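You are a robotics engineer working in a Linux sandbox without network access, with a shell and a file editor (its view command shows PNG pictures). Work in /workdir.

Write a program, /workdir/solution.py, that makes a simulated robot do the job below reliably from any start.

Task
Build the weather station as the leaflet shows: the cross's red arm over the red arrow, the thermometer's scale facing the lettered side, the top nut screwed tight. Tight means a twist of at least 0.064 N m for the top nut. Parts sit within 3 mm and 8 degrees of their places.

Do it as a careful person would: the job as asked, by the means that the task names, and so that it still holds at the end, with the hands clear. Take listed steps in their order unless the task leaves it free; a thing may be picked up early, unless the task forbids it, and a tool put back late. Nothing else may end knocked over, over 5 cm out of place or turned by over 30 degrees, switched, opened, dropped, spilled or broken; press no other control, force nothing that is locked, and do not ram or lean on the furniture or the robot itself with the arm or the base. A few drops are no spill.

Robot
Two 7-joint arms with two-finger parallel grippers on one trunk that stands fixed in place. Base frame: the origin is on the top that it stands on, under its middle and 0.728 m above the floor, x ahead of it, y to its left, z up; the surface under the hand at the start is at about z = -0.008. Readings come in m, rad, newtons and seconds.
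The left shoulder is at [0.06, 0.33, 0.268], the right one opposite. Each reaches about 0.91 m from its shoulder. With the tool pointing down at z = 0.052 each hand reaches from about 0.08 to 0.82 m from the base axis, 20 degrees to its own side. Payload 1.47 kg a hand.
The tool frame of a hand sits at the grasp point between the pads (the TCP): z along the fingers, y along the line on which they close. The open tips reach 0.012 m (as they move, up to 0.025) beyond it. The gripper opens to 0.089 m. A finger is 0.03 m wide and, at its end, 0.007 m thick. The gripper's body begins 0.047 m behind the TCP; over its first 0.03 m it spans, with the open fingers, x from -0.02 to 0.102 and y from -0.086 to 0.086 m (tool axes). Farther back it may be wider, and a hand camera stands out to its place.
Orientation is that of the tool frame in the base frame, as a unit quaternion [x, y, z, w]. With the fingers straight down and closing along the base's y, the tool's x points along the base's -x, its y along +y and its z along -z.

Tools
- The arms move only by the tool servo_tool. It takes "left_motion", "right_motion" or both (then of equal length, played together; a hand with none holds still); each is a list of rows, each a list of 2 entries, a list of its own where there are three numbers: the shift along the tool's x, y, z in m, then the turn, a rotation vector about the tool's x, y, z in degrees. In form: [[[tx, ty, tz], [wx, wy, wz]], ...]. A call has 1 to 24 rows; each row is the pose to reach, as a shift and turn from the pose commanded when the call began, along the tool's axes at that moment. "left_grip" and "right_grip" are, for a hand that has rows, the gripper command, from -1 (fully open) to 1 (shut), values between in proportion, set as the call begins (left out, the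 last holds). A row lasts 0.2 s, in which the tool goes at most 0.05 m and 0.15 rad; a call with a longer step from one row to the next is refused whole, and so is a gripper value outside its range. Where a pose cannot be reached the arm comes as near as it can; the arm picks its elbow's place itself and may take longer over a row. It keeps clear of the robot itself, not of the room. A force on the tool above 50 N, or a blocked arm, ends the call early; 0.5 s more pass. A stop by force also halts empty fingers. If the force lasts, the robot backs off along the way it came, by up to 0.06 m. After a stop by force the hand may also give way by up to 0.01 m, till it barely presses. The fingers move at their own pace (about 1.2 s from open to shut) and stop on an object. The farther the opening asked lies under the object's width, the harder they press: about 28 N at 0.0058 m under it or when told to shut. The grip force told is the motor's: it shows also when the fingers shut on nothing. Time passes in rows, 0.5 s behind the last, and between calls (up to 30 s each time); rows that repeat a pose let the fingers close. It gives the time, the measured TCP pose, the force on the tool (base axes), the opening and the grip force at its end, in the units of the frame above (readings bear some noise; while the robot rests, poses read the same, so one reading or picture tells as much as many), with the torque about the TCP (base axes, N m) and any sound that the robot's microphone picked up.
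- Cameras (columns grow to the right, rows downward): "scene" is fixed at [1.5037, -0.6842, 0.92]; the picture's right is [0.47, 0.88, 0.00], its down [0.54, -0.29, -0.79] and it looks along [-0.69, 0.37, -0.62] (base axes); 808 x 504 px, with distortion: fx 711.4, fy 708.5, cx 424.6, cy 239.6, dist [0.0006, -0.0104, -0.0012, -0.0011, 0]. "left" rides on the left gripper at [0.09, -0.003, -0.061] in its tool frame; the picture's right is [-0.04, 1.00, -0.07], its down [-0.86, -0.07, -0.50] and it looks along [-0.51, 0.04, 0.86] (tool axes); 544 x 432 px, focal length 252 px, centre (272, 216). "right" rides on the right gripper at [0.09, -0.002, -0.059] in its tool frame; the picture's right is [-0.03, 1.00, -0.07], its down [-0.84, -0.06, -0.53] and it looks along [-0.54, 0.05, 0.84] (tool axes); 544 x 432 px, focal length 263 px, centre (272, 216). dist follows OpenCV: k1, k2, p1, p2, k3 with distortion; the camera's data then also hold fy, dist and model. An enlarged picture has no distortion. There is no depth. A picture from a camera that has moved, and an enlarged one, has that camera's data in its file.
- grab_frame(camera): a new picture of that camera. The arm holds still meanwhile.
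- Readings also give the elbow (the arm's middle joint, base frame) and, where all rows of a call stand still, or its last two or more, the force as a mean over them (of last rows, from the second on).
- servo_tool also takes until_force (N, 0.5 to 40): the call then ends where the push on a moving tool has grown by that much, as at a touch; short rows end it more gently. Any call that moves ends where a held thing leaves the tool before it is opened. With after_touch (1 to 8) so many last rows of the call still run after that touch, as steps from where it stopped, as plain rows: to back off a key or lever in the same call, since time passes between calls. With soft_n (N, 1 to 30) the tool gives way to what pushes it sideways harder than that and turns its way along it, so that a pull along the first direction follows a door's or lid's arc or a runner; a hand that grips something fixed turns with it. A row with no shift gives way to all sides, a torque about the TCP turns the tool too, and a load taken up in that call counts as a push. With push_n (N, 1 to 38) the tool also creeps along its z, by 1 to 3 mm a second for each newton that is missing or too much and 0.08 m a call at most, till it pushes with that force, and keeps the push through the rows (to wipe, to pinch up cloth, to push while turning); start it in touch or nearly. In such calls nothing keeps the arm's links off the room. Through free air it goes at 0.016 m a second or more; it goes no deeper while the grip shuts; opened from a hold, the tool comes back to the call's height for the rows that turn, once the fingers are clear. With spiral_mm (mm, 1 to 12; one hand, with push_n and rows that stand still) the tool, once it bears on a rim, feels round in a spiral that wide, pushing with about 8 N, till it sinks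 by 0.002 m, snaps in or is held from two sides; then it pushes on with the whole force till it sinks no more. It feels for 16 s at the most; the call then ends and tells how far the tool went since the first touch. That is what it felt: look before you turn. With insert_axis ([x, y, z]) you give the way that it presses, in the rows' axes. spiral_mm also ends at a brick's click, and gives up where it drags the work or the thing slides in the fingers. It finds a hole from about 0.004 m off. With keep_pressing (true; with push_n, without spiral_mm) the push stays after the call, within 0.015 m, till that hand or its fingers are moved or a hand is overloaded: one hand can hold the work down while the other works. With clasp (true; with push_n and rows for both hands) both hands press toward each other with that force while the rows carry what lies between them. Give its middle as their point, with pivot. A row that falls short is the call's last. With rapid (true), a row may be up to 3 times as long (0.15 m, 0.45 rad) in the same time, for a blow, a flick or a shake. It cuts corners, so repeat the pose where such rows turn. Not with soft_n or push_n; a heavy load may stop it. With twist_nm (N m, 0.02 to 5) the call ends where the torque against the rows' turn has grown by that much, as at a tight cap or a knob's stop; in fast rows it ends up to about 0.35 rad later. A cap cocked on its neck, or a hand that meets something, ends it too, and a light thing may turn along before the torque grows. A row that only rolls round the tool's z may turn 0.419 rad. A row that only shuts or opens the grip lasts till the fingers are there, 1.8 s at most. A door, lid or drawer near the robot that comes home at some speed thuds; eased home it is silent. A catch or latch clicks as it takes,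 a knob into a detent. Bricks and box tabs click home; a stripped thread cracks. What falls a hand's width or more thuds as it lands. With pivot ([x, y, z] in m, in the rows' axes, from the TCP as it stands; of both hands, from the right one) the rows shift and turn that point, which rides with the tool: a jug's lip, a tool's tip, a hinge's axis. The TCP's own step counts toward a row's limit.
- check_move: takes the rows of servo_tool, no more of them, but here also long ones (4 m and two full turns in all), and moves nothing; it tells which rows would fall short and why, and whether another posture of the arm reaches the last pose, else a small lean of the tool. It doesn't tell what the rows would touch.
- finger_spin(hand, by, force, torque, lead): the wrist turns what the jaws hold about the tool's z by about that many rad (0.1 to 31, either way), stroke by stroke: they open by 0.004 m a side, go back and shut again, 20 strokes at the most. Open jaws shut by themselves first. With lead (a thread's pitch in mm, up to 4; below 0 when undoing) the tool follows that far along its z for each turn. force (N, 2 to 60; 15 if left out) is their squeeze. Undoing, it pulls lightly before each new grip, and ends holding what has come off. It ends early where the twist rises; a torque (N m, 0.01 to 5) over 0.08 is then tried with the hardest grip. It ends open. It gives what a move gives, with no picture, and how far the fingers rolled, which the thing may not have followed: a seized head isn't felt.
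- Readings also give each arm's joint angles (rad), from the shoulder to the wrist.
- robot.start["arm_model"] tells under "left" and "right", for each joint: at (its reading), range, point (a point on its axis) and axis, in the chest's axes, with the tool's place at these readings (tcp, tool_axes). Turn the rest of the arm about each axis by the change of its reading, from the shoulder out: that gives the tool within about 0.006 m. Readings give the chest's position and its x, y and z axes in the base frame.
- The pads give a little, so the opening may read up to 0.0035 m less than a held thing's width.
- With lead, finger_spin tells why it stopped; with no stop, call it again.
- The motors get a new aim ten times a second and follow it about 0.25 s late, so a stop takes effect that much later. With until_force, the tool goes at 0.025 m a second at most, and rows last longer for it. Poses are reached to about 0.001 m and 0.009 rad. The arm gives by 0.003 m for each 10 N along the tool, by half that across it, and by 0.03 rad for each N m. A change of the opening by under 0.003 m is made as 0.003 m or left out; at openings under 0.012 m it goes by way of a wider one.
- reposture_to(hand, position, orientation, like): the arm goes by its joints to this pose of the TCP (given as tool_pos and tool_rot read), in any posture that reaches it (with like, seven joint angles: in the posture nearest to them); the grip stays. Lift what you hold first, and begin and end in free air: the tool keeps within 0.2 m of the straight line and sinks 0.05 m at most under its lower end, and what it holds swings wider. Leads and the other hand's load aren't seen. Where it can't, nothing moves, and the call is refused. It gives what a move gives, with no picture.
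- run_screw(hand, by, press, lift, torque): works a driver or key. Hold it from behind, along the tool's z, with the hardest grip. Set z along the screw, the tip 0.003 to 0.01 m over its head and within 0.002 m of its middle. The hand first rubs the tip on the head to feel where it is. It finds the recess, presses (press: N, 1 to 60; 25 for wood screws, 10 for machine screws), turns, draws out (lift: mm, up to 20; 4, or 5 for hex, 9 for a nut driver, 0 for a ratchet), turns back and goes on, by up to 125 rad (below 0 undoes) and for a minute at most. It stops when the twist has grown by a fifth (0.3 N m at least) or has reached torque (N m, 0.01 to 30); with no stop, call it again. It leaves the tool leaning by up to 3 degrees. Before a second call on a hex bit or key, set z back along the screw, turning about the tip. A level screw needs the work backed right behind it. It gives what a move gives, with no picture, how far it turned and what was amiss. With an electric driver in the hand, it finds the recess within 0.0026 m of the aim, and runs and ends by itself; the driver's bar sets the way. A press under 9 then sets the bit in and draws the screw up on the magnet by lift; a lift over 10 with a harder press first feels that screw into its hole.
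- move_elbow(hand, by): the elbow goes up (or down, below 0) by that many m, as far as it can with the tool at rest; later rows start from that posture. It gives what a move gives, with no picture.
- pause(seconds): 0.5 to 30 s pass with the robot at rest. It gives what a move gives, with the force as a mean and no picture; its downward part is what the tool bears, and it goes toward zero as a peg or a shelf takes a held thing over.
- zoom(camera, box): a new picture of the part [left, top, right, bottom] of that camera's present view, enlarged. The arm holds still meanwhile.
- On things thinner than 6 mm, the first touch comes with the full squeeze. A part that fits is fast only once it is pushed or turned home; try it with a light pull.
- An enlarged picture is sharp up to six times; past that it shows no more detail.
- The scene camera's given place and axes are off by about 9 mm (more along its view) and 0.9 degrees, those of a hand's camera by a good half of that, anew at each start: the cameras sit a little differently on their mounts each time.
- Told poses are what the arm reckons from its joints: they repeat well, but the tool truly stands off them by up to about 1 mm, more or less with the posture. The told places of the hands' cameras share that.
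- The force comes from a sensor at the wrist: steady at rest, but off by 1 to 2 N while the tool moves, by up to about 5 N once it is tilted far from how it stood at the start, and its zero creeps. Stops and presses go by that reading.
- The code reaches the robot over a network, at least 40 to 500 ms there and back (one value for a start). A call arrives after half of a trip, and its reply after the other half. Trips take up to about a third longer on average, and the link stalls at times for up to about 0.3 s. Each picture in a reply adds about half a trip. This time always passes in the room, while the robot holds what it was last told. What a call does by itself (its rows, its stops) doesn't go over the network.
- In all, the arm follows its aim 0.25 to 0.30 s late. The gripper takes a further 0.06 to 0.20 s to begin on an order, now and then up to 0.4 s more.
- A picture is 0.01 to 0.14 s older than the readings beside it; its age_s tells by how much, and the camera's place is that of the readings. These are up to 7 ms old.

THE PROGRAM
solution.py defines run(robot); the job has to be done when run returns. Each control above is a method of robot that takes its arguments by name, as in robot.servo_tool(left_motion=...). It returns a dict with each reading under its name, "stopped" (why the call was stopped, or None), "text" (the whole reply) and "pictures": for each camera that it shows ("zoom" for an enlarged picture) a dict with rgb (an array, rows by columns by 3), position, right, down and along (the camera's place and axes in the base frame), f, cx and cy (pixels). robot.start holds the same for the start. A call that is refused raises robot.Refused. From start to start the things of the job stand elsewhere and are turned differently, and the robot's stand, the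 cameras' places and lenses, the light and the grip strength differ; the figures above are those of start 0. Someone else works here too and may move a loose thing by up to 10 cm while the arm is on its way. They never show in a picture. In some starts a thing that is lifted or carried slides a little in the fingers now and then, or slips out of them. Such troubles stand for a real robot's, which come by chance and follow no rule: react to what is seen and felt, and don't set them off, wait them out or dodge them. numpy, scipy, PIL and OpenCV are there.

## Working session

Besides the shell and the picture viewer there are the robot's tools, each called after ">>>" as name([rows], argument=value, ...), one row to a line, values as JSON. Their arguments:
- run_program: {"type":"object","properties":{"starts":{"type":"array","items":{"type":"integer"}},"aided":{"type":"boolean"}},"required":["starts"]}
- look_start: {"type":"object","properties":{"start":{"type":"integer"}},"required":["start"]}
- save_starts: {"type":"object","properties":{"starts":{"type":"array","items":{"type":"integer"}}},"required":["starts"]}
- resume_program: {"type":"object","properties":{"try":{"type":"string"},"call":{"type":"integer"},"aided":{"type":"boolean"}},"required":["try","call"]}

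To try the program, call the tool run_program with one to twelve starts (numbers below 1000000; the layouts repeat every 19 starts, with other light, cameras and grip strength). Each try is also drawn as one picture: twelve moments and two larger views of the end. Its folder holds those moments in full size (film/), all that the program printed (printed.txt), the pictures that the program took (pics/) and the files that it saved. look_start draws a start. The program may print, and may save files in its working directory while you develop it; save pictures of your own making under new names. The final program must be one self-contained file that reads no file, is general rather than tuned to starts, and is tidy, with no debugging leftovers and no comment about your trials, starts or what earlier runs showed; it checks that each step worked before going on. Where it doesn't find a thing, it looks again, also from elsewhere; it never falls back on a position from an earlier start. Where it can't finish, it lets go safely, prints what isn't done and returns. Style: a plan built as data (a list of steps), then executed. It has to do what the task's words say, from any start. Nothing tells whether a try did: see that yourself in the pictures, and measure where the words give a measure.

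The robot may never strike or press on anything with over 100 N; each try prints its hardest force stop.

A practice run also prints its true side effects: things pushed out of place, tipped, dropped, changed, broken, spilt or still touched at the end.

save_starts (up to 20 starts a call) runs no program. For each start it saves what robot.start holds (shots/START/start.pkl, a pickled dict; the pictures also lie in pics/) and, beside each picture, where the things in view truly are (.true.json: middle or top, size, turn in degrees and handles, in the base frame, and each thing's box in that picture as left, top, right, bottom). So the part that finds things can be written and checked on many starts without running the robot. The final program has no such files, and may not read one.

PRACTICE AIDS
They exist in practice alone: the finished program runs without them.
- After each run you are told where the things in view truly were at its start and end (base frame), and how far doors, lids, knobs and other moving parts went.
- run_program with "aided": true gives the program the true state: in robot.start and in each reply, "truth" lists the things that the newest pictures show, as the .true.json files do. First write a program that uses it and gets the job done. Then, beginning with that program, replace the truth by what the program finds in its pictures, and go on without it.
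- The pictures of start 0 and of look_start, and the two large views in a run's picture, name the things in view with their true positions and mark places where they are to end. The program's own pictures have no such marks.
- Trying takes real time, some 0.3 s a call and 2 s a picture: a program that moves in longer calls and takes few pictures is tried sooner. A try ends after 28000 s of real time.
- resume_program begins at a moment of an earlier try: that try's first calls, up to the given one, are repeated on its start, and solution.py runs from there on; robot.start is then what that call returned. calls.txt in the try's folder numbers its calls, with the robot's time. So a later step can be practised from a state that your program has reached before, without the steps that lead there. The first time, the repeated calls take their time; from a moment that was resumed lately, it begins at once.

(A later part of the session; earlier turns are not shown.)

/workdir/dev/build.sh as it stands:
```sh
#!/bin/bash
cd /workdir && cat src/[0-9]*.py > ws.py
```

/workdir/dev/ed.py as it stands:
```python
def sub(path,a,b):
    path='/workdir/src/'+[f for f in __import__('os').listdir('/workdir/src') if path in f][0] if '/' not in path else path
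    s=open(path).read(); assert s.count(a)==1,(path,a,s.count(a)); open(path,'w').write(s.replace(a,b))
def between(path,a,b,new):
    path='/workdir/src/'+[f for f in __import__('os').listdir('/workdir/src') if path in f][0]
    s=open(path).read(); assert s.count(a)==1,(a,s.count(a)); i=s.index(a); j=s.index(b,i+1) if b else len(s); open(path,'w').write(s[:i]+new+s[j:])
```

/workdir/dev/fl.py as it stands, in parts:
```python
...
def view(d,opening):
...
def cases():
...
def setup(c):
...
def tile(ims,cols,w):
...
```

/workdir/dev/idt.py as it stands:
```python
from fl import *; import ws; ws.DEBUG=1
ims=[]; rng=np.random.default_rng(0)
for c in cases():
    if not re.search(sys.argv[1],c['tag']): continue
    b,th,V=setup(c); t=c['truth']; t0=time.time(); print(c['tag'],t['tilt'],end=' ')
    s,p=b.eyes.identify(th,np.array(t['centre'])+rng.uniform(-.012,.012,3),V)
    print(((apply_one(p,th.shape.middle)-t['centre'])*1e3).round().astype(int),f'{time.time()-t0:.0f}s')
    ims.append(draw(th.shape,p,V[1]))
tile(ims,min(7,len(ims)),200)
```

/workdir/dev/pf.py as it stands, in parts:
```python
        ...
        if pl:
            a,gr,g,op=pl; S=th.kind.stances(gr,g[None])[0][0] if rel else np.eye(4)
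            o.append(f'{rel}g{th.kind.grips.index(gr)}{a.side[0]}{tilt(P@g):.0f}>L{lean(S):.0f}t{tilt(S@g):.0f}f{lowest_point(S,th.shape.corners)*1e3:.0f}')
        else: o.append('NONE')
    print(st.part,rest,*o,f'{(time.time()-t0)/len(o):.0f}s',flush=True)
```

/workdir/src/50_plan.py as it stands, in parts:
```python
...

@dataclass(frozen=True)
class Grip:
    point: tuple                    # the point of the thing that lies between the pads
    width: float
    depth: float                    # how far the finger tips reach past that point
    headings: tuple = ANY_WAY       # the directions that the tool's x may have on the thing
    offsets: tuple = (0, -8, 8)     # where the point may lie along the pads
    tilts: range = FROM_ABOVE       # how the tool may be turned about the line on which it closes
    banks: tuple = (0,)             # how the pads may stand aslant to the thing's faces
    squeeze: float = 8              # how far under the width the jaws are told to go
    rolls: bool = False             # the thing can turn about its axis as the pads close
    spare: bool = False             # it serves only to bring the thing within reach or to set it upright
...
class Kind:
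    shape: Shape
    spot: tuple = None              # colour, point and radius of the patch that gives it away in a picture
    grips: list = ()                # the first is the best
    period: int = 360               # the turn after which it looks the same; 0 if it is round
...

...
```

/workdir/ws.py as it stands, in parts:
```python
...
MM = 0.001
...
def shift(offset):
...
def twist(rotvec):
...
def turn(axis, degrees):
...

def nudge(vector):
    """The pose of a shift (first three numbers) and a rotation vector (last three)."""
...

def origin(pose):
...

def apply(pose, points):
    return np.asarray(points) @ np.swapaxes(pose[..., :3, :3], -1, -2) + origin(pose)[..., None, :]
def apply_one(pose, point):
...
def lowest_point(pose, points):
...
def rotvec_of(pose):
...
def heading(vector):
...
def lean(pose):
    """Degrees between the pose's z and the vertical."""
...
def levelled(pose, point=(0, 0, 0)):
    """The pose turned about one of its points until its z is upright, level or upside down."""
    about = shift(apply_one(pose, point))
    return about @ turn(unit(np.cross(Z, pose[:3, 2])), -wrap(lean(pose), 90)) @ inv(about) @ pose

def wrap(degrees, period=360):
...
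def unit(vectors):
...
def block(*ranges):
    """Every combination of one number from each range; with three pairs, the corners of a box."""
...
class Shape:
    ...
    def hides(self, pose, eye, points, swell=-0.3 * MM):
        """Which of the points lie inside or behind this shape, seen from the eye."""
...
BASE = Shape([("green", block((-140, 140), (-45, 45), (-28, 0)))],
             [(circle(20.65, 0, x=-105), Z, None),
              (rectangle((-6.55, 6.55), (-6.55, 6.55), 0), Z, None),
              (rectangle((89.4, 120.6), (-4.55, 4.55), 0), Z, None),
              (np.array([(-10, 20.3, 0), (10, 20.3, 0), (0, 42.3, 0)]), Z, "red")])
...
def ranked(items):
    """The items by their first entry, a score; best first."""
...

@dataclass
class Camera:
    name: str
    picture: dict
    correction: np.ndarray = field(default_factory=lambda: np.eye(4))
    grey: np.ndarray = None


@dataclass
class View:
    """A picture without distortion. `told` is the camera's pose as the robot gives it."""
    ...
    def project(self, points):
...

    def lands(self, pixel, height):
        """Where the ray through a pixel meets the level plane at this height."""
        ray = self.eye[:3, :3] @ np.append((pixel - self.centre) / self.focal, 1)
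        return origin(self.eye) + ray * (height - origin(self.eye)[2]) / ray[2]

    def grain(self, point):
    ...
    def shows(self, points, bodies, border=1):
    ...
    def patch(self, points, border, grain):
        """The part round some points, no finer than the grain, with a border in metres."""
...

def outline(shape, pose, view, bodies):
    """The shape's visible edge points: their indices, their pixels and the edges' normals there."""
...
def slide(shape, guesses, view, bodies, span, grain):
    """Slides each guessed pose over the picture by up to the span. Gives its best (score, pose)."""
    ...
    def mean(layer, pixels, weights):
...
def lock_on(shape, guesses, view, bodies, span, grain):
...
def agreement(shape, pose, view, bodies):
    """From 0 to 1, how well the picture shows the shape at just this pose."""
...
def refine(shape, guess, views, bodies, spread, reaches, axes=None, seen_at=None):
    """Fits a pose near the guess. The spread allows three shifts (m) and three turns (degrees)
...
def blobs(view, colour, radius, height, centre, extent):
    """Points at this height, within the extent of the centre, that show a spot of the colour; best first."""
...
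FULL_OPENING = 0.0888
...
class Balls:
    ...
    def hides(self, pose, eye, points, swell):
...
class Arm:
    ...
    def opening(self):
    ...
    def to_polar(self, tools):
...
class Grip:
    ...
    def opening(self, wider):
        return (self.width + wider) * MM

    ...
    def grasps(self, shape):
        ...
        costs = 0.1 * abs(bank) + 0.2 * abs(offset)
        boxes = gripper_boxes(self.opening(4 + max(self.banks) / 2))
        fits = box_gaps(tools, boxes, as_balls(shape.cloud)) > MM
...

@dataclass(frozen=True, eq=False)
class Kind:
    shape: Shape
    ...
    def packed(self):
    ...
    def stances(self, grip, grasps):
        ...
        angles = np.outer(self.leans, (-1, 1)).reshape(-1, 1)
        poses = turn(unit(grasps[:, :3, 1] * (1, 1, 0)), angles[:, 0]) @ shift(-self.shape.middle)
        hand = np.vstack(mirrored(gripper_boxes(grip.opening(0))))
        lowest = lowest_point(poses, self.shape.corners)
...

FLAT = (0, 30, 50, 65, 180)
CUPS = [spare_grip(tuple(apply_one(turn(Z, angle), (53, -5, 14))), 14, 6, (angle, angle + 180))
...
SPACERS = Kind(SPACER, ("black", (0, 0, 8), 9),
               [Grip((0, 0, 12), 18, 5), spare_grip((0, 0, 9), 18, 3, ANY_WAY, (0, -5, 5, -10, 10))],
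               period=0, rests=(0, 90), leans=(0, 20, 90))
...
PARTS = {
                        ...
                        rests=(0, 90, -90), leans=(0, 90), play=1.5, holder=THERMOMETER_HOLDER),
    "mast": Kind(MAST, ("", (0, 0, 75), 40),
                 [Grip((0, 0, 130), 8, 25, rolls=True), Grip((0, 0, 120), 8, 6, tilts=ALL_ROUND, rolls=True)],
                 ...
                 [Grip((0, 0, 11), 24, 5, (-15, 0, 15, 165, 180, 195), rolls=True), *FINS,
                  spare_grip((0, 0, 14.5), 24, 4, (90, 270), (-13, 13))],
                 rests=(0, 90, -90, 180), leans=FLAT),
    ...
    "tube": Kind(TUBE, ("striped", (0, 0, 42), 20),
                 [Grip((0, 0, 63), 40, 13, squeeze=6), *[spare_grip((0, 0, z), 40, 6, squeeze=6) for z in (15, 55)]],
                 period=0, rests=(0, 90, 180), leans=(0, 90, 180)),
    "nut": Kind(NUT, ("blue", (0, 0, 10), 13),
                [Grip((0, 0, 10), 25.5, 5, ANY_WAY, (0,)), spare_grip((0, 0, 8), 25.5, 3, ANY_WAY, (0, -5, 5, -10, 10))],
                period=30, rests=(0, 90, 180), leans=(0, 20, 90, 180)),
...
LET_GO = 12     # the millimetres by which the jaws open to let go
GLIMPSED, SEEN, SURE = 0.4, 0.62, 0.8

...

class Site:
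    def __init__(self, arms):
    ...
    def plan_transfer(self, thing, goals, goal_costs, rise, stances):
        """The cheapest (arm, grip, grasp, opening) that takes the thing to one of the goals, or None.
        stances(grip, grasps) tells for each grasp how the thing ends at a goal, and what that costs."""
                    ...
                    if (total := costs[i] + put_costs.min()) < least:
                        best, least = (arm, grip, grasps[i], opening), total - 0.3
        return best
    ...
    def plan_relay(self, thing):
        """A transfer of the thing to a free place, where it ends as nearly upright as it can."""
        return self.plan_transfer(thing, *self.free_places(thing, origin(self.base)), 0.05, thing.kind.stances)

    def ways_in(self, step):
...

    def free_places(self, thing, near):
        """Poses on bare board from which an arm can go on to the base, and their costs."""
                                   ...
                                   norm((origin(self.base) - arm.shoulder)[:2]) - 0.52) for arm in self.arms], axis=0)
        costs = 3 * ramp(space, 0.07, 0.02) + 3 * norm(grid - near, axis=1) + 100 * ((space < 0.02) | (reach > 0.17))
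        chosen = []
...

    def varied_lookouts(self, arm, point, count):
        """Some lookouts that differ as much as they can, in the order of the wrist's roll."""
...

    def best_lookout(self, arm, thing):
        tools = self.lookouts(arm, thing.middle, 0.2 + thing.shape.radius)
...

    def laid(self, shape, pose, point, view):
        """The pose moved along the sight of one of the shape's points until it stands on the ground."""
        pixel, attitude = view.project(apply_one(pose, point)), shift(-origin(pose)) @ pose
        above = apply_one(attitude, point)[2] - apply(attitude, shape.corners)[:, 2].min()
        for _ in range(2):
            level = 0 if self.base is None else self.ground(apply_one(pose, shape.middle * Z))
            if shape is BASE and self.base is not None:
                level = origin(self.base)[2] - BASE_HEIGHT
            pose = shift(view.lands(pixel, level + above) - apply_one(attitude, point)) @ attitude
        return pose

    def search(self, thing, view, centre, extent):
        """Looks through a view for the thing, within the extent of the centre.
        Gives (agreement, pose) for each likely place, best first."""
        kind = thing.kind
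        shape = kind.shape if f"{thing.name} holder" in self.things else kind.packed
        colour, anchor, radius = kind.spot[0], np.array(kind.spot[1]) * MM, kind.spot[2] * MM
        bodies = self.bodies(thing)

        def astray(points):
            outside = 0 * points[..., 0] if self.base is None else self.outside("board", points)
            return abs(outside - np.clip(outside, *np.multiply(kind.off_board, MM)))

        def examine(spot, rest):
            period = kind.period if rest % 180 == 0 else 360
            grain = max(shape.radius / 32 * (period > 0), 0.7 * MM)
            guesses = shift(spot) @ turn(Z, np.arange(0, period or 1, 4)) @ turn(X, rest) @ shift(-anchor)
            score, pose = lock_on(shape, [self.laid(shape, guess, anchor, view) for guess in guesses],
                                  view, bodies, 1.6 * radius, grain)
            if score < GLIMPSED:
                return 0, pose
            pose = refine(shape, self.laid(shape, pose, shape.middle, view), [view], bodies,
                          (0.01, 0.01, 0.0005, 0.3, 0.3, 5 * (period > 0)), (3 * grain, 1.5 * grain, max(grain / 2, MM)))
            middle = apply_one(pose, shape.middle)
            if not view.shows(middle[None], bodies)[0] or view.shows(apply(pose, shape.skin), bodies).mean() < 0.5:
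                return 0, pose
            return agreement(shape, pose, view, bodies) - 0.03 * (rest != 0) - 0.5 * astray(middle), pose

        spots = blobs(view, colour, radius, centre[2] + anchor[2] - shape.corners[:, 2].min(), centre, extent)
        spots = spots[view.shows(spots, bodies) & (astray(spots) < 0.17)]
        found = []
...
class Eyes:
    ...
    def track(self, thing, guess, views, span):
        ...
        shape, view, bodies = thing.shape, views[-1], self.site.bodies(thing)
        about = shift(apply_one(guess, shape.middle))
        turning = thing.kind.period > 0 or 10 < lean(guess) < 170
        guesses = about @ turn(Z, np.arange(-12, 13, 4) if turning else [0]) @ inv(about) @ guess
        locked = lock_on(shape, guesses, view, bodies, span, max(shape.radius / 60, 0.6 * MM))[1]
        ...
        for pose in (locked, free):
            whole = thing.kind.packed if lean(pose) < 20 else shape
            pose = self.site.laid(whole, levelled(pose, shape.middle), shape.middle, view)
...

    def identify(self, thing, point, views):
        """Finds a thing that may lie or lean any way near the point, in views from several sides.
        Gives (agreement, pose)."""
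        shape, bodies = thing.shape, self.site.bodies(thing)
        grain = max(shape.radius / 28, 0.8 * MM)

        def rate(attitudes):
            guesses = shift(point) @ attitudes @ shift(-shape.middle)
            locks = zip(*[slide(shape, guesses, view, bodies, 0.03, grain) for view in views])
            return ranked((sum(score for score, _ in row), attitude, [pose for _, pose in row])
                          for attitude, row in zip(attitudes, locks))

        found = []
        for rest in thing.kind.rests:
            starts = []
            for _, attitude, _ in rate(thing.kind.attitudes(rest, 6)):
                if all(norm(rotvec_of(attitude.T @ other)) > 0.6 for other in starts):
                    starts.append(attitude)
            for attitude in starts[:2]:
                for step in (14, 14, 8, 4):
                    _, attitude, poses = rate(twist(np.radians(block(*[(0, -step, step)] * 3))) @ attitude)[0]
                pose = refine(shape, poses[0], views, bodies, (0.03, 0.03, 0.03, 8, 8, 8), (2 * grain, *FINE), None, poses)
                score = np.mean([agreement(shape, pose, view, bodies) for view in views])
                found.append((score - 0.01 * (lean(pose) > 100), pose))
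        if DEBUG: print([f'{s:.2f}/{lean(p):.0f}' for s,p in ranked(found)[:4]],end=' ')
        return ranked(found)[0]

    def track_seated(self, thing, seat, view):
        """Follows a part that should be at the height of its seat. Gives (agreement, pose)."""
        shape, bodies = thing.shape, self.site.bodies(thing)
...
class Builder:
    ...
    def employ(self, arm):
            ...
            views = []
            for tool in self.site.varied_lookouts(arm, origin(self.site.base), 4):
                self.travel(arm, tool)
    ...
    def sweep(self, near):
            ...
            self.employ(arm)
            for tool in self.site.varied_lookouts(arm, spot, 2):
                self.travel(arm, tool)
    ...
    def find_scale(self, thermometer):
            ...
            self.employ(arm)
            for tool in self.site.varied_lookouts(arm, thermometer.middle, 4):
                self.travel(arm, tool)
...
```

```bash
cd /workdir && cat > /tmp/e.py <<'EOF'
from ed import *
sub('50_plan','return (self.width + wider) * MM','return min((self.width + wider) * MM, FULL_OPENING)')
sub('50_plan','self.opening(4 + max(self.banks) / 2)','self.opening(4 + max(self.banks) % 90 / 2)')
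sub('50_plan','''        poses = turn(unit(grasps[:, :3, 1] * (1, 1, 0)), angles[:, 0]) @ shift(-self.shape.middle)
''','''        axes = unit(np.cross(Z, grasps[:, :3, 2] + 0.001 * grasps[:, :3, 0]))
        poses = turn(axes, angles[:, 0]) @ shift(-self.shape.middle)
''')
sub('50_plan','''@dataclass(frozen=True, eq=False)
class Kind''','''def endwise_grip(length):
    return Grip((0, 0, length / 2), length, 3, offsets=(0,), tilts=range(1), banks=(90,), spare=True)


@dataclass(frozen=True, eq=False)
class Kind''')
sub('50_plan','''[Grip((0, 0, 12), 18, 5), spare_grip((0, 0, 9), 18, 3, ANY_WAY, (0, -5, 5, -10, 10))]''','''[Grip((0, 0, 12), 18, 5), spare_grip((0, 0, 9), 18, 3, offsets=ANYWHERE), endwise_grip(16)]''')
sub('50_plan','''[Grip((0, 0, 10), 25.5, 5, ANY_WAY, (0,)), spare_grip((0, 0, 8), 25.5, 3, ANY_WAY, (0, -5, 5, -10, 10))],''','''[Grip((0, 0, 10), 25.5, 5, offsets=(0,)), spare_grip((0, 0, 8), 25.5, 3, offsets=ANYWHERE),
                 endwise_grip(16)],''')
sub('50_plan','''[Grip((0, 0, 63), 40, 13, squeeze=6), *[spare_grip((0, 0, z), 40, 6, squeeze=6) for z in (15, 55)]],''','''[Grip((0, 0, 63), 40, 13, squeeze=6), *[spare_grip((0, 0, z), 40, 6, squeeze=6) for z in (15, 55)],
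                  endwise_grip(75)],''')
sub('50_plan','FLAT = (0','ANYWHERE = (0, -5, 5, -10, 10)\nFLAT = (0')
sub('50_plan','(0, 0, 14.5), 24, 4','(0, 0, 15.5), 24, 3')
sub('60_site','''class Site:''','''@dataclass
class Transfer:
    arm: Arm
    grip: Grip
    grasp: np.ndarray
    opening: float
    cost: float


class Site:''')
sub('60_site','The cheapest (arm, grip, grasp, opening) that takes','The cheapest transfer that takes')
sub('60_site','(arm, grip, grasps[i], opening), total - 0.3','Transfer(arm, grip, grasps[i], opening, total), total - 0.3')
sub('60_site','''*self.free_places(thing, origin(self.base)), 0.05, thing.kind.stances)
''','''*self.free_places(thing), 0.05, thing.kind.stances)

    def ways_down(self, arm):
        """Tool poses in which to leave the arm's load on the ground, best first.
        A thing that cannot yet be set upright is laid so that it is best to take next."""
        thing, grasp = arm.load, inv(arm.held)
        places, costs = self.free_places(thing)
        places = places @ thing.kind.stances(arm.grip, grasp[None])[0]
        costs += self.put_effort(arm, thing, arm.grip, grasp, places, 0.05)
        order = np.argsort(costs)[:min(np.isfinite(costs).sum(), 24)]
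        for i in order[lean(places[order]) > 70]:
            later = self.plan_relay(replace(thing, pose=places[i]))
            costs[i] += later.cost if later else 100
        return places[sorted(order, key=costs.item)] @ grasp
''')
sub('60_site','def free_places(self, thing, near):','def free_places(self, thing):')
sub('60_site','norm(grid - near, axis=1)','norm(grid - origin(self.base), axis=1)')
for f in ('pl','pf'): sub(f'/workdir/dev/{f}.py','a,gr,g,op=pl;','a,gr,g,op,_=pl.__dict__.values();')
sub('/workdir/dev/pf.py','''        else: o.append('NONE')''','''            if lean(S)>70:
                a.load,a.grip,a.held=th,gr,inv(g); th.pose=shift(.3*Z)@P; th.pose=P=b.site.ways_down(a)[0]@a.held; a.load=None
                pl=b.site.plan_fitting(st)
                if pl: o[-1]+='=>fit'
                else: pl=b.site.plan_relay(th); o[-1]+=f'=>L{lean(th.kind.stances(pl.grip,pl.grasp[None])[0][0]):.0f}'
        else: o.append('NONE')''')
EOF
dev/py /tmp/e.py; bash dev/build.sh; (timeout 560 dev/py pf.py 'mast|cross|spacer|vane|rotor' 6 > /tmp/a.txt 2>&1 &); timeout 560 dev/py pf.py 'nut|tube|funnel|therm' 5; cat /tmp/a.txt
```

```text
nut 90 ~g1l10>L20t60f0 ~g0r30>L20t40f3 ~g1r10>L90t10f0=>L20 ~g1l0>L90t0f0=>L20 ~g1r10>L20t60f0 9s
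nut 180 ~g1r60>L90t30f5=>L20 ~g1r60>L90t30f5=>L20 ~g1r0>L180t0f0=>L90 ~g1r50>L90t40f9=>L20 ~g1r60>L90t30f5=>L20 25s
tube 90 g0r40>L0t50f0 g0r40>L0t50f0 g0r40>L0t50f0 g0r40>L0t50f0 ~g1l30>L0t60f4 2s
tube 180 ~g2l40>L90t50f0=>fit ~g2r40>L90t50f0=>fit ~g1r40>L90t50f0=>fit ~g1r50>L90t40f0=>fit ~g1l30>L90t60f0=>fit 12s
funnel 58 g0r18>L0t40f0 g0r58>L0t0f0 g0l30>L0t30f0 g0l18>L0t40f0 g0r21>L0t40f0 1s
funnel 180 ~g1l20>L95t65f0=>fit ~g1l20>L95t65f0=>fit ~g1r20>L95t65f0=>fit ~g1r20>L95t65f0=>fit ~g1l30>L95t55f0=>L0 5s
thermometer 90 ~g1l30>L0t60f0 ~g1l30>L0t60f0 ~g1r30>L0t60f0 g1l40>L0t50f0 ~g1r30>L0t60f0 0s
thermometer -90 ~g1r0>L90t0f0=>fit ~g1r0>L90t0f0=>L0 g1r60>L0t30f0 g1l50>L0t40f0 ~g1r0>L90t0f0=>L0 5s
mast 84 ~g1l4>L84t4f-0=>fit g1r34>L0t50f0 g1l51>L0t40f0 g1l37>L0t50f0 ~g1r16>L84t6f0=>fit g1r43>L0t50f0 10s
cross 180 ~g4l50>L65t65f0 ~g3r0>L180t0f0=>L65 ~g3r0>L180t0f0=>L65 ~g2r50>L65t65f0 ~g3r50>L65t65f0 ~g3r60>L65t55f0 5s
lower spacer 90 ~g1r10>L20t60f-0 ~g1r10>L90t10f0=>L20 ~g1r0>L90t0f0=>L20 ~g1r0>L90t0f0=>L20 ~g2r0>L90t0f0=>L20 ~g1r10>L20t60f-0 27s
vane 90 ~g4r10>L30t50f-0 ~g4r10>L30t50f-0 ~g4l10>L30t50f-0 ~g4r0>L30t60f-0 ~g4r10>L30t50f-0 ~g4r0>L30t60f-0 0s
vane -90 ~g4r0>L30t60f-0 ~g4r0>L30t60f-0 ~g4l0>L30t60f-0 ~g4r0>L30t60f-0 ~g4r0>L50t40f-0 ~g4l10>L30t50f-0 1s
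vane 180 ~g3r53>L65t62f0 ~g1r0>L180t0f0=>L65 ~g1r0>L180t0f0=>L65 ~g3r50>L65t65f0 ~g3l50>L65t65f0 NONE 4s
```

```bash
cd /workdir && cat /tmp/a.txt | tail -1; cat > /tmp/t.py <<'EOF'
from fl import *
ims=[]
for c in cases():
    if c['name']=='mast':
        ims.append(view(c['views'][0],0).rgb)
        v=view(c['scene'],0); ims.append(v.patch(np.array([c['truth']['centre']]),.15,.0001).rgb.astype(np.uint8))
tile(ims,3,400)
EOF
dev/py /tmp/t.py
```

```text
vane 180 ~g3r53>L65t62f0 ~g1r0>L180t0f0=>L65 ~g1r0>L180t0f0=>L65 ~g3r50>L65t65f0 ~g3l50>L65t65f0 NONE 4s
```

View /workdir/dev/v.png

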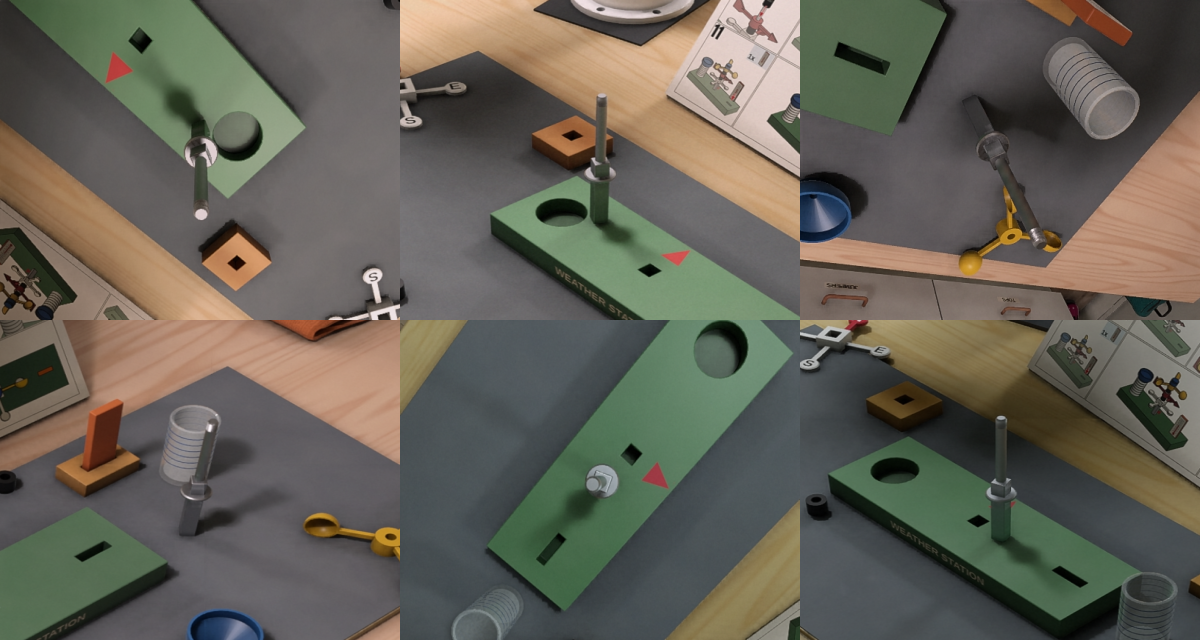

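```bash
cd /workdir && cat > /tmp/e.py <<'EOF'
from ed import *
sub('50_plan','("", (0, 0, 75), 40)','("white", (0, 0, 60), 15)')
between('60_site','    def laid(',None,'''    def laid(self, shape, pose, point, view):
        """The pose moved along the sight of one of the shape's points until it stands on the ground."""
        pixel, attitude = view.project(apply_one(pose, point)), shift(-origin(pose)) @ pose
        above = apply_one(attitude, point)[2] - lowest_point(attitude, shape.corners)
        for _ in range(2):
            level = 0 if self.base is None else self.ground(apply_one(pose, shape.middle * Z))
            if shape is BASE and self.base is not None:
                level = origin(self.base)[2] - BASE_HEIGHT
            pose = shift(view.lands(pixel, level + above) - apply_one(attitude, point)) @ attitude
        return pose

    def search(self, thing, view, centre, extent):
        """Looks through a view for the thing, within the extent of the centre.
        Gives (agreement, pose) for each likely place, best first."""
        kind = thing.kind if f"{thing.name} holder" in self.things else thing.kind.packed
        shape, bodies = kind.shape, self.bodies(thing)
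        colour, anchor, radius = kind.spot[0], np.array(kind.spot[1]) * MM, kind.spot[2] * MM

        def astray(points):
            outside = 0 * points[..., 0] if self.base is None else self.outside("board", points)
            return abs(outside - np.clip(outside, *np.multiply(kind.off_board, MM)))

        def examine(spot, rest):
            guesses = shift(spot) @ kind.attitudes(rest, 4) @ shift(-anchor)
            turning = len(guesses) > 1
            grain = max(shape.radius / 32 * turning, 0.7 * MM)
            score, pose = lock_on(shape, [self.laid(shape, guess, anchor, view) for guess in guesses],
                                  view, bodies, 1.6 * radius, grain)
            if score < GLIMPSED:
                return 0, pose
            pose = refine(shape, self.laid(shape, pose, shape.middle, view), [view], bodies,
                          (0.01, 0.01, 0.0005, 0.3, 0.3, 5 * turning), (3 * grain, 1.5 * grain, max(grain / 2, MM)))
            middle = apply_one(pose, shape.middle)
            if not view.shows(middle[None], bodies)[0] or view.shows(apply(pose, shape.skin), bodies).mean() < 0.5:
                return 0, pose
            return agreement(shape, pose, view, bodies) - 0.03 * (rest != 0) - 0.5 * astray(middle), pose

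        spots = blobs(view, colour, radius, centre[2] + anchor[2] - shape.corners[:, 2].min(), centre, extent)
        spots = spots[view.shows(spots, bodies) & (astray(spots) < 0.17)]
        found = []
        for spot in spots[np.argsort(astray(spots) > 0, kind="stable")][:12 if self.base is not None else 30]:
            found.append(ranked(examine(spot, rest) for rest in kind.rests)[0])
            if found[-1][0] > SURE and not shape.clear:
                break
        return ranked(item for item in found if item[0] > GLIMPSED)


''')
sub('70_eyes','thing.kind.packed if','thing.kind.packed.shape if')
EOF
dev/py /tmp/e.py; bash dev/build.sh
cat > dev/sf.py <<'EOF'
"""search on fallen cases"""
from fl import *
for c in cases():
    if not re.search(sys.argv[1],c['tag']): continue
    b,th,V=setup(c); t=c['truth']; t0=time.time(); print(c['tag'],t['tilt'],end=' ')
    for k in('scene','wide'):
        v=view(c[k],0); f=b.site.search(th,v,origin(b.site.base)-.028*Z,.65)
        print('|',*[f"{s:.2f}/{norm(v.lands(v.project(apply_one(p,th.shape.middle)),t['centre'][2])-t['centre'])*1e3:.0f}/l{lean(p):.0f}" for s,p in f[:3]],end=' ')
    print(f'{time.time()-t0:.0f}s',flush=True)
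EOF
(timeout 560 dev/py sf.py '^(101|110)' > /tmp/a.txt 2>&1 &); timeout 560 dev/py sf.py '^(112|97)'; sleep 20; cat /tmp/a.txt
```

```text
112mas 0 | 0.79/2/l0 0.42/267/l0 0.41/297/l0 | 0.46/36/l84 0.42/163/l0 9s
112cro 21 | 0.40/521/l0 0.40/687/l0 | 0.65/4/l0 30s
97mas 0 | | 0.48/229/l0 15s
97cro 0 | 0.43/500/l0 0.41/462/l0 0.40/519/l0 | 0.46/273/l0 0.46/419/l0 0.43/426/l0 26s
97low 90 | 0.89/0/l90 | 0.89/1/l90 1s
97van 90 | 0.80/9/l90 0.59/59/l90 0.58/458/l90 | 0.82/9/l90 16s
97upp 180 | 0.95/1/l0 | 0.96/1/l0 1s
97rot 17 | 0.55/331/l0 0.49/372/l0 0.49/325/l180 | 0.53/300/l0 0.53/319/l0 0.51/23/l0 8s
97nut 90 | 0.90/2/l90 | 0.91/1/l90 2s
97tub 70 | 0.42/1/l90 | 0.47/13/l90 0.46/5/l90 0.42/39/l0 7s
97fun 58 | | 0.45/111/l58 3s
97the 90 | 0.93/1/l90 0.46/74/l0 | 0.92/0/l90 0.67/39/l90 0.54/397/l90 9s
101mas 0 | 0.46/182/l0 0.40/256/l0 | 0.49/389/l84 9s
101cro 30 | | 0.58/16/l0 15s
101low 90 | 0.93/2/l90 | 0.93/1/l90 1s
101van 0 | 0.92/1/l0 | 0.93/0/l0 3s
101nut 0 | 0.97/1/l0 | 0.96/1/l0 3s
101tub 65 | | 0.43/6/l90 0.40/85/l0 21s
101fun 58 | 0.72/1/l58 0.47/110/l58 | 0.77/2/l58 0.41/98/l58 13s
101the 90 | 0.90/1/l90 0.55/64/l0 0.42/417/l90 | 0.93/1/l90 0.47/34/l0 10s
110cro 0 | 0.41/693/l0 | 10s
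110low 90 | 0.90/3/l90 | 0.89/7/l90 1s
110van 0 | 0.86/2/l0 0.59/63/l180 | 0.81/0/l0 4s
110rot 18 | 0.85/6/l0 | 0.79/0/l0 0.51/45/l0 0.43/21/l0 4s
110nut 0 | 0.96/3/l0 | 0.97/1/l0 3s
110fun 0 | 0.98/4/l0 | 0.98/0/l0 3s
110the 90 | 0.94/6/l90 | 0.94/1/l90 6s
rotor 180 ~g3r0>L180t0f0=>L65 ~g3l50>L65t65f0 ~g3l0>L180t0f0=>L65 ~g3r0>L180t0f0=>L65 ~g3r50>L65t65f0 ~g3r0>L180t0f0=>L65 18s
```

```bash
cd /workdir && cat > /tmp/e.py <<'EOF'
from ed import *
sub('60_site','''        spots = blobs(view, colour, radius, centre[2] + anchor[2] - shape.corners[:, 2].min(), centre, extent)
''','''        height = centre[2] + anchor[2] - shape.corners[:, 2].min()
        spots = blobs(view, colour, radius, height, centre, extent)
        if thing.name in PARTS:
            raised = view.lands(view.project(spots), height + BASE_HEIGHT)
            on_base = np.flatnonzero(self.outside("base", raised) < 0)
            spots = np.insert(spots, on_base, raised[on_base], axis=0)
''')
sub('30_vis','''    def lands(self, pixel, height):
        """Where the ray through a pixel meets the level plane at this height."""
        ray = self.eye[:3, :3] @ np.append((pixel - self.centre) / self.focal, 1)
        return origin(self.eye) + ray * (height - origin(self.eye)[2]) / ray[2]
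''','''    def lands(self, pixels, height):
        """Where the rays through pixels meet the level plane at this height."""
        eye = self.eye
        rays = (pixels - self.centre) / self.focal @ eye[:3, :2].T + eye[:3, 2]
        return origin(eye) + rays * (height - origin(eye)[2]) / rays[..., 2:]
''')
EOF
dev/py /tmp/e.py; bash dev/build.sh
(timeout 560 dev/py sf.py '^(101|110)(mas|cro|tub|rot)' > /tmp/a.txt 2>&1 &); timeout 560 dev/py sf.py '^(112|97)(mas|cro|tub|rot|fun)'; sleep 2; cat /tmp/a.txt
```

```text
112mas 0 | 0.79/2/l0 0.42/267/l0 0.41/297/l0 | 0.46/36/l84 0.46/36/l84 6s
112cro 21 | 0.40/521/l0 0.40/687/l0 | 0.65/4/l0 0.43/54/l0 21s
97mas 0 | | 0.48/229/l0 9s
97cro 0 | 0.80/2/l0 | 0.96/1/l0 2s
97rot 17 | 0.55/331/l0 0.49/372/l0 0.49/325/l180 | 0.53/300/l0 0.53/319/l0 0.51/23/l0 7s
97tub 70 | 0.42/1/l90 | 0.47/13/l90 0.47/13/l90 0.46/5/l90 7s
97fun 58 | 0.94/1/l58 | 0.94/1/l58 1s
101mas 0 | 0.46/182/l0 0.40/256/l0 | 0.49/389/l84 6s
101cro 30 | | 0.58/16/l0 12s
101tub 65 | | 0.43/6/l90 0.40/85/l0 0.40/85/l0 15s
110cro 0 | 0.94/1/l0 | 0.92/1/l0 4s
110rot 18 | 0.85/6/l0 | 0.79/0/l0 0.51/45/l0 0.43/21/l0 4s
```

```bash
cd /workdir && cat > /tmp/t.py <<'EOF'
from fl import *
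for c in cases():
    if c['name'] not in('mast','tube'): continue
    b,th,V=setup(c); t=c['truth']; centre=origin(b.site.base)-.028*Z; tc=np.array(t['centre'])-.015*Z*(c['name']=='mast')
    for k in('scene','wide'):
        v=view(c[k],0); print(c['tag'],k,end=' ')
        for col in('white','striped'):
          for r in (.008,.015):
            sp=blobs(v,col,r,centre[2]+.06,centre,.65); sp=sp[v.shows(sp,b.site.bodies(th))&(b.site.outside('board',sp)<.08)]
            d=norm(v.lands(v.project(sp),tc[2])-tc,axis=1); i=np.flatnonzero(d<.025)
            print(col,r,i[:2],(d[i[:2]]*1e3).round(),len(sp),end='; ')
        if c['name']=='mast':
            P=shift(np.array(t['centre'])-.075*Z); print([round(lock_on(MAST,P@turn(Z,np.arange(0,90,6)),v,b.site.bodies(th),.02,g)[0],2) for g in(.0023,.001)],end='')
        print()
EOF
dev/py /tmp/t.py
```

```text
101mas scene white 0.008 [111 130] [12. 17.] 172; white 0.015 [] [] 70; striped 0.008 [35 66] [16. 14.] 125; striped 0.015 [27] [19.] 55; [0.78, 0.83]
101mas wide white 0.008 [39] [8.] 119; white 0.015 [41] [9.] 51; striped 0.008 [74] [8.] 119; striped 0.015 [35] [7.] 54; [0.75, 0.8]
101tub scene white 0.008 [13] [21.] 175; white 0.015 [2] [16.] 71; striped 0.008 [24] [16.] 125; striped 0.015 [0] [10.] 55; 
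101tub wide white 0.008 [] [] 82; white 0.015 [2] [20.] 29; striped 0.008 [21 28] [ 5. 21.] 52; striped 0.015 [9] [2.] 19; 
112mas scene white 0.008 [136 140] [21. 11.] 206; white 0.015 [] [] 69; striped 0.008 [101] [7.] 124; striped 0.015 [47] [4.] 59; [0.82, 0.85]
112mas wide white 0.008 [26] [8.] 89; white 0.015 [32] [10.] 40; striped 0.008 [37 83] [ 6. 24.] 91; striped 0.015 [21] [4.] 34; [0.76, 0.86]
97mas scene white 0.008 [50 65] [11. 11.] 125; white 0.015 [40] [8.] 53; striped 0.008 [67] [11.] 130; striped 0.015 [33] [5.] 58; [0.83, 0.85]
97mas wide white 0.008 [54 56] [9. 3.] 103; white 0.015 [] [] 41; striped 0.008 [60 70] [ 8. 11.] 113; striped 0.015 [33] [3.] 50; [0.75, 0.76]
97tub scene white 0.008 [] [] 141; white 0.015 [5] [10.] 48; striped 0.008 [61 67] [18. 21.] 131; striped 0.015 [0] [8.] 47; 
97tub wide white 0.008 [] [] 70; white 0.015 [10] [1.] 25; striped 0.008 [30] [5.] 81; striped 0.015 [6] [11.] 35; 
```

```bash
cd /workdir && cat > /tmp/e.py <<'EOF'
from ed import *
import re
p='/workdir/src/50_plan.py'; s=open(p).read()
s=re.sub(r'\(("(?:green|black|amber|orange|white|blue|yellow|red|striped)", \()',r'Spot(\1',s)
s=s.replace('Spot("white", (0, 0, 60), 15)','Spot("striped", (0, 0, 60), 18, 60)').replace('Spot("green", (0, 0, 0), 50)','Spot("green", (0, 0, 0), 50, 30)')
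s=s.replace('''    spot: tuple = None              # colour, point and radius of the patch that gives it away in a picture
''','''    spot: Spot = None
''').replace('''@dataclass(frozen=True, eq=False)
class Kind''','''@dataclass(frozen=True)
class Spot:
    """The patch that gives a thing away in a picture."""
    colour: str
    point: tuple
    radius: float
    rivals: int = 12                # how many patches of that look may have to be tried


@dataclass(frozen=True, eq=False)
class Kind''')
open(p,'w').write(s)
sub('60_site','kind.spot[0], np.array(kind.spot[1]) * MM, kind.spot[2] * MM','kind.spot.colour, np.multiply(kind.spot.point, MM), kind.spot.radius * MM')
sub('60_site','[:12 if self.base is not None else 30]','[:kind.spot.rivals]')
between('60_site','        def examine(spot, rest):','        height = centre','''        def examine(spot, rest):
            guesses = shift(spot) @ kind.attitudes(rest, 4) @ shift(-anchor)
            turning = len(guesses) > 1
            grain = max(shape.radius / 32 * turning, 0.7 * MM)
            score, pose = lock_on(shape, [self.laid(shape, guess, anchor, view) for guess in guesses],
                                  view, bodies, 1.6 * radius, grain)
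            for step in (18, 18, 9) if 0.3 < score < SEEN and len(kind.rests) > 1 else ():
                guesses = about(apply_one(pose, shape.middle), wobbles(step)) @ pose
                score, pose = lock_on(shape, guesses, view, bodies, 0.012, grain)
            if score < GLIMPSED:
                return 0, pose
            pose = refine(shape, self.laid(shape, pose, shape.middle, view), [view], bodies,
                          (0.01, 0.01, 0.0005, 0.3, 0.3, 5 * turning), (3 * grain, 1.5 * grain, max(grain / 2, MM)))
            middle = apply_one(pose, shape.middle)
            if not view.shows(middle[None], bodies)[0] or view.shows(apply(pose, shape.skin), bodies).mean() < 0.5:
                return 0, pose
            return agreement(shape, pose, view, bodies) - 0.03 * (rest != 0) - 0.5 * astray(middle), pose

''')
sub('10_geo','''def nudge(''','''def about(point, rotation):
    """The rotation taken about a point instead of the origin."""
    return shift(point) @ rotation @ shift(-point)


def wobbles(degrees):
    """The 27 turns by plus, minus or none of so many degrees about each axis."""
    return twist(np.radians(list(itertools.product((0, -degrees, degrees), repeat=3))))


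def nudge(''')
sub('10_geo','''    about = shift(apply_one(pose, point))
    return about @ turn(unit(np.cross(Z, pose[:3, 2])), -wrap(lean(pose), 90)) @ inv(about) @ pose''','''    return about(apply_one(pose, point), turn(unit(np.cross(Z, pose[:3, 2])), -wrap(lean(pose), 90))) @ pose''')
sub('70_eyes','''        about = shift(apply_one(guess, shape.middle))
''','')
sub('70_eyes','about @ turn(Z, np.arange(-12, 13, 4) if turning else [0]) @ inv(about) @ guess','about(apply_one(guess, shape.middle), turn(Z, np.arange(-12, 13, 4) if turning else [0])) @ guess')
sub('70_eyes','twist(np.radians(block(*[(0, -step, step)] * 3)))','wobbles(step)')
EOF
dev/py /tmp/e.py; bash dev/build.sh
(timeout 560 dev/py sf.py '^(101)(mas|cro|tub|rot)|97tub' > /tmp/a.txt 2>&1 &); timeout 560 dev/py sf.py '^(112|97)(mas|rot)|112cro'; sleep 2; cat /tmp/a.txt
```

```text
112mas 0 | 0.65/208/l42 0.61/572/l35 0.57/354/l45 | 0.88/0/l0 0.61/136/l20 0.56/143/l32 39s
112cro 21 | 0.58/558/l33 0.55/557/l33 0.51/558/l44 | 0.65/4/l0 0.53/196/l35 0.46/286/l34 35s
97mas 0 | 0.81/1/l0 0.62/253/l56 0.49/106/l30 | 0.78/2/l0 0.76/2/l0 0.76/2/l0 51s
97rot 17 | 0.81/24/l10 0.55/331/l0 0.49/372/l0 | 0.63/301/l18 0.53/319/l0 0.51/281/l162 13s
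101mas 0 | 0.84/0/l0 0.62/226/l38 0.60/252/l47 | 0.79/1/l0 0.79/1/l0 0.67/156/l51 44s
101cro 30 | 0.50/357/l47 0.45/392/l58 | 0.58/16/l0 0.43/354/l9 15s
101tub 65 | 0.84/20/l129 0.57/75/l136 0.54/69/l129 | 0.67/18/l162 0.54/5/l71 0.53/23/l23 22s
97tub 70 | 0.76/1/l73 0.51/369/l129 0.41/283/l140 | 0.70/20/l150 0.70/20/l150 0.68/20/l153 24s
```

```bash
cd /workdir && cat > /tmp/e.py <<'EOF'
from ed import *
sub('60_site','''            for step in (18, 18, 9) if 0.3 < score < SEEN and len(kind.rests) > 1 else ():
                guesses = about(apply_one(pose, shape.middle), wobbles(step)) @ pose
                score, pose = lock_on(shape, guesses, view, bodies, 0.012, grain)
''','')
sub('60_site','GLIMPSED, SEEN, SURE = 0.4, 0.62, 0.8','GLIMPSED, SEEN, SURE = 0.36, 0.62, 0.8')
EOF
dev/py /tmp/e.py; bash dev/build.sh
(timeout 560 dev/py idt.py '^(101|110)' > /tmp/a.txt 2>&1 &); timeout 560 dev/py idt.py '^(112|97)'; sleep 45; cat /tmp/a.txt
```

```text
112mas 0 ['0.85/1', '0.84/0', '0.45/80', '0.27/80'] [ 0  0 -1] 3s
112cro 21 ['0.96/21', '0.89/159', '0.89/159', '0.38/39'] [0 0 0] 9s
97mas 0 ['0.84/0', '0.78/0', '0.26/73', '0.26/116'] [-1  0  0] 4s
97cro 0 ['0.92/0', '0.87/180', '0.66/0', '0.56/136'] [-1  0  1] 10s
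97low 90 ['0.93/90', '0.93/90', '0.77/24'] [ 0  0 -1] 12s
97van 90 ['0.89/90', '0.83/90', '0.70/162', '0.66/84'] [0 0 1] 15s
97upp 180 ['0.95/1', '0.73/88', '0.73/92'] [0 0 1] 13s
97rot 17 ['0.96/17', '0.71/176', '0.51/17', '0.41/143'] [ 5 24  1] 9s
97nut 90 ['0.94/90', '0.88/93', '0.73/23', '0.70/151'] [ 0  0 -1] 18s
97tub 70 ['0.86/70', '0.66/109', '0.37/158', '0.22/9'] [0 0 0] 7s
97fun 58 ['0.94/58', '0.93/58', '0.77/35', '0.63/166'] [ 0 -1  0] 13s
97the 90 ['0.95/91', '0.68/91', '0.43/89', '0.37/95'] [0 0 0] 11s
101mas 0 ['0.29/51', '0.22/105', '0.22/6', '0.21/7'] [-13 -14 -36] 3s
101cro 30 ['0.96/31', '0.89/149', '0.79/154', '0.68/31'] [0 1 0] 10s
101low 90 ['0.92/90', '0.92/90', '0.73/17'] [ 0  0 -1] 12s
101van 0 ['0.92/3', '0.90/178', '0.84/178', '0.83/7'] [0 0 0] 16s
101nut 0 ['0.97/0', '0.85/180', '0.71/89', '0.68/76'] [ 0  0 -1] 17s
101tub 65 ['0.82/66', '0.72/113', '0.40/31', '0.39/149'] [ 0  0 -1] 10s
101fun 58 ['0.85/59', '0.68/28', '0.65/15', '0.56/172'] [ 0  0 -1] 16s
101the 90 ['0.91/90', '0.63/90', '0.39/73', '0.34/78'] [ 1  0 -2] 14s
110cro 0 ['0.93/0', '0.88/180', '0.68/0', '0.60/178'] [0 1 0] 14s
110low 90 ['0.89/89', '0.89/91', '0.75/35'] [-1  0 -2] 12s
110van 0 ['0.87/0', '0.85/179', '0.84/0', '0.84/177'] [0 1 0] 12s
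110rot 18 ['0.96/18', '0.96/18', '0.76/167', '0.70/153'] [0 0 1] 6s
110nut 0 ['0.96/2', '0.82/179', '0.68/71', '0.66/105'] [0 1 0] 7s
110fun 0 ['0.95/2', '0.88/18', '0.79/50', '0.76/161'] [ 0  0 -1] 6s
110the 90 ['0.97/90', '0.97/90', '0.69/90', '0.68/90'] [-1  0 -1] 8s
```

```bash
cd /workdir && cat > /tmp/t.py <<'EOF'
from fl import *
ims=[]
for c in cases():
    if c['tag'] not in('101mas','101van','110van'): continue
    b,th,V=setup(c); t=c['truth']; tc=np.array(t['centre'])
    print(c['tag'],[(round(np.degrees(np.arccos(unit(origin(v.eye)-tc)[2]))),round(heading(origin(v.eye)-tc)-t['yaw']),round(norm(origin(v.eye)-tc),2)) for v in V])
    if c['name']=='mast':
        for off in (0,.005,.012):
            P=shift(tc-.075*Z+off); print([round(lock_on(MAST,P@turn(Z,np.arange(0,90,6)),v,b.site.bodies(th),.03,.0027)[0],2) for v in V], b.eyes.identify(th,tc+off,V)[0])
EOF
dev/py /tmp/t.py
```

```text
101mas [(21, -112, np.float64(0.28)), (14, -106, np.float64(0.28)), (43, -313, np.float64(0.28))]
[0.78, 0.77, 0.74] 0.8529258230129177
[0.79, 0.77, 0.76] 0.7997800156437368
[0.77, 0.76, 0.76] 0.850329701929425
101van [(49, -253, np.float64(0.34)), (4, -320, np.float64(0.34)), (49, -327, np.float64(0.34))]
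110van [(26, 55, np.float64(0.28)), (6, 128, np.float64(0.28)), (30, 207, np.float64(0.29))]
```

```bash
cd /workdir && cat > /tmp/t.py <<'EOF'
from fl import *; import ws
rng=np.random.default_rng(0); o=ws.refine; L=[]
def r(shape,g,views,*a):
    p=o(shape,g,views,*a); L.append((round(lean(g)),[((apply_one(q,shape.middle)-tc)*1e3).round().astype(int).tolist() for q in a[-1]],round(lean(p)))); return p
ws.refine=r
for c in cases():
    if c['name']!='mast': continue
    b,th,V=setup(c); t=c['truth']; tc=np.array(t['centre'])
    for k in range(6):
        L.clear(); off=rng.uniform(-.015,.015,3); s,p=b.eyes.identify(th,tc+off,V); print(f'{s:.2f}',end=' ')
        if s<.7: print(off.round(3),L[:2])
EOF
dev/py /tmp/t.py
```

```text
0.31 [ 0.004 -0.007 -0.014] [(8, [[20, 27, -14], [16, 28, -14], [12, 6, -14]], 7), (8, [[18, 26, -14], [17, 28, -14], [12, 6, -14]], 7)]
0.65 [-0.015  0.009  0.012] [(0, [[8, 0, 12], [10, -1, 12], [-13, 1, 12]], 2), (0, [[6, 2, 12], [10, -1, 12], [-13, 1, 12]], 2)]
0.85 0.58 [ 0.013  0.009 -0.015] [(8, [[1, -4, -15], [5, -3, -15], [11, 6, -15]], 6), (10, [[22, 27, -15], [25, -16, -15], [13, 3, -15]], 16)]
0.69 [ 0.011 -0.014  0.007] [(4, [[2, 0, 7], [-3, 0, 7], [-5, 1, 7]], 3), (4, [[2, 1, 7], [-3, 0, 7], [-5, 1, 7]], 1)]
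0.85 0.87 0.86 0.86 0.86 0.85 0.84 0.66 [-0.     0.012  0.013] [(4, [[-3, -2, 13], [7, 3, 13], [-17, -1, 13]], 5), (6, [[-3, -2, 13], [12, 6, 13], [-17, -1, 13]], 6)]
0.84 0.84 0.85 0.66 [-0.012  0.01   0.009] [(4, [[5, 19, 9], [5, 3, 9], [-14, 0, 9]], 4), (4, [[5, 19, 9], [5, 3, 9], [-14, 0, 9]], 4)]
0.84 
```

```bash
cd /workdir && cat > /tmp/e.py <<'EOF'
from ed import *
between('70_eyes','    def identify(','    def track_seated(','''    def identify(self, thing, point, views):
        """Finds a thing that may lie or lean any way near the point, in views from several sides.
        Gives (agreement, pose)."""
        shape, bodies = thing.shape, self.site.bodies(thing)
        grain = max(shape.radius / 36, 0.8 * MM)

        def rate(middle, attitudes):
            guesses = shift(middle) @ attitudes @ shift(-shape.middle)
            locks = zip(*[slide(shape, guesses, view, bodies, 0.03, grain) for view in views])
            return ranked((sum(score for score, _ in row), attitude, np.array([pose for _, pose in row]))
                          for attitude, row in zip(attitudes, locks))

        found = []
        for rest in thing.kind.rests:
            starts = []
            for _, attitude, poses in rate(point, thing.kind.attitudes(rest, 6)):
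                if all(norm(rotvec_of(attitude.T @ other)) > 0.6 for other, _ in starts):
                    starts.append((attitude, poses))
            for attitude, poses in starts[:2]:
                for step in (14, 14, 8, 4):
                    middle = meeting_point(views, apply_one(poses, shape.middle))
                    _, attitude, poses = rate(middle, wobbles(step) @ attitude)[0]
                pose = refine(shape, poses[0], views, bodies, (0.03, 0.03, 0.03, 8, 8, 8), (2 * grain, *FINE), None, poses)
                score = np.mean([agreement(shape, pose, view, bodies) for view in views])
                found.append((score - 0.01 * (lean(pose) > 100), pose))
        if DEBUG: print([f'{s:.2f}/{lean(p):.0f}' for s,p in ranked(found)[:4]],end=' ')
        return ranked(found)[0]

''')
sub('30_vis','''def outline(''','''def meeting_point(views, points):
    """Where the lines of sight meet that go from each view through its own one of the points."""
    sights = unit(points - [origin(view.eye) for view in views])
    across = 1.01 * np.eye(3) - sights[:, None] * sights[..., None]
    return np.linalg.solve(across.sum(0), np.einsum("vij,vj->i", across, points))


def outline(''')
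between('60_site','    def varied_lookouts(','    def best_lookout(','''    def varied_lookouts(self, arm, point, count, feature):
        """Some lookouts whose cameras differ as much as they can in a feature, in the order of the wrist's roll."""
        tools = self.lookouts(arm, point, 0.28)
        clear = [not any(shape.hides(pose, eye, point[None]) for shape, pose in self.bodies())
                 for eye in origin(tools @ arm.mount)]
        tools = tools[clear] if sum(clear) >= 8 else tools
        apart = cdist(*[feature(tools @ arm.mount).reshape(len(tools), -1)] * 2)
        chosen = [apart.sum(1).argmin()]
        while len(chosen) < count:
            chosen.append(apart[chosen].min(0).argmax())
        return sorted(tools[chosen], key=lambda tool: arm.to_polar(tool)[3])

''')
sub('10_geo','''def apply(pose''','''def axes_of(pose):
    return pose[..., :3, :3]


def apply(pose''')
sub('80_b','varied_lookouts(arm, origin(self.site.base), 4)','varied_lookouts(arm, origin(self.site.base), 4, axes_of)')
sub('80_b','varied_lookouts(arm, spot, 2)','varied_lookouts(arm, spot, 2, origin)')
sub('80_b','varied_lookouts(arm, thermometer.middle, 4)','varied_lookouts(arm, thermometer.middle, 4, origin)')
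EOF
dev/py /tmp/e.py; bash dev/build.sh; dev/py /tmp/t.py
```

```text
Traceback (most recent call last):
  File "/tmp/t.py", line 10, in <module>
    L.clear(); off=rng.uniform(-.015,.015,3); s,p=b.eyes.identify(th,tc+off,V); print(f'{s:.2f}',end=' ')
                                                  ~~~~~~~~~~~~~~~^^^^^^^^^^^^^
  File "/workdir/ws.py", line 1522, in identify
    pose = refine(shape, poses[0], views, bodies, (0.03, 0.03, 0.03, 8, 8, 8), (2 * grain, *FINE), None, poses)
  File "/tmp/t.py", line 4, in r
    p=o(shape,g,views,*a); L.append((round(lean(g)),[((apply_one(q,shape.middle)-tc)*1e3).round().astype(int).tolist() for q in a[-1]],round(lean(p)))); return p
  File "/workdir/ws.py", line 545, in refine
    return place(fit(shape, views, place, 6, bodies, reaches, poses=seen_at))
                 ~~~^^^^^^^^^^^^^^^^^^^^^^^^^^^^^^^^^^^^^^^^^^^^^^^^^^^^^^^^
  File "/workdir/ws.py", line 511, in fit
    poses = poses or [place(x, view) for view in views]
            ^^^^^^^^^^^^^^^^^^^^^^^^^^^^^^^^^^^^^^^^^^^
ValueError: The truth value of an array with more than one element is ambiguous. Use a.any() or a.all()
```

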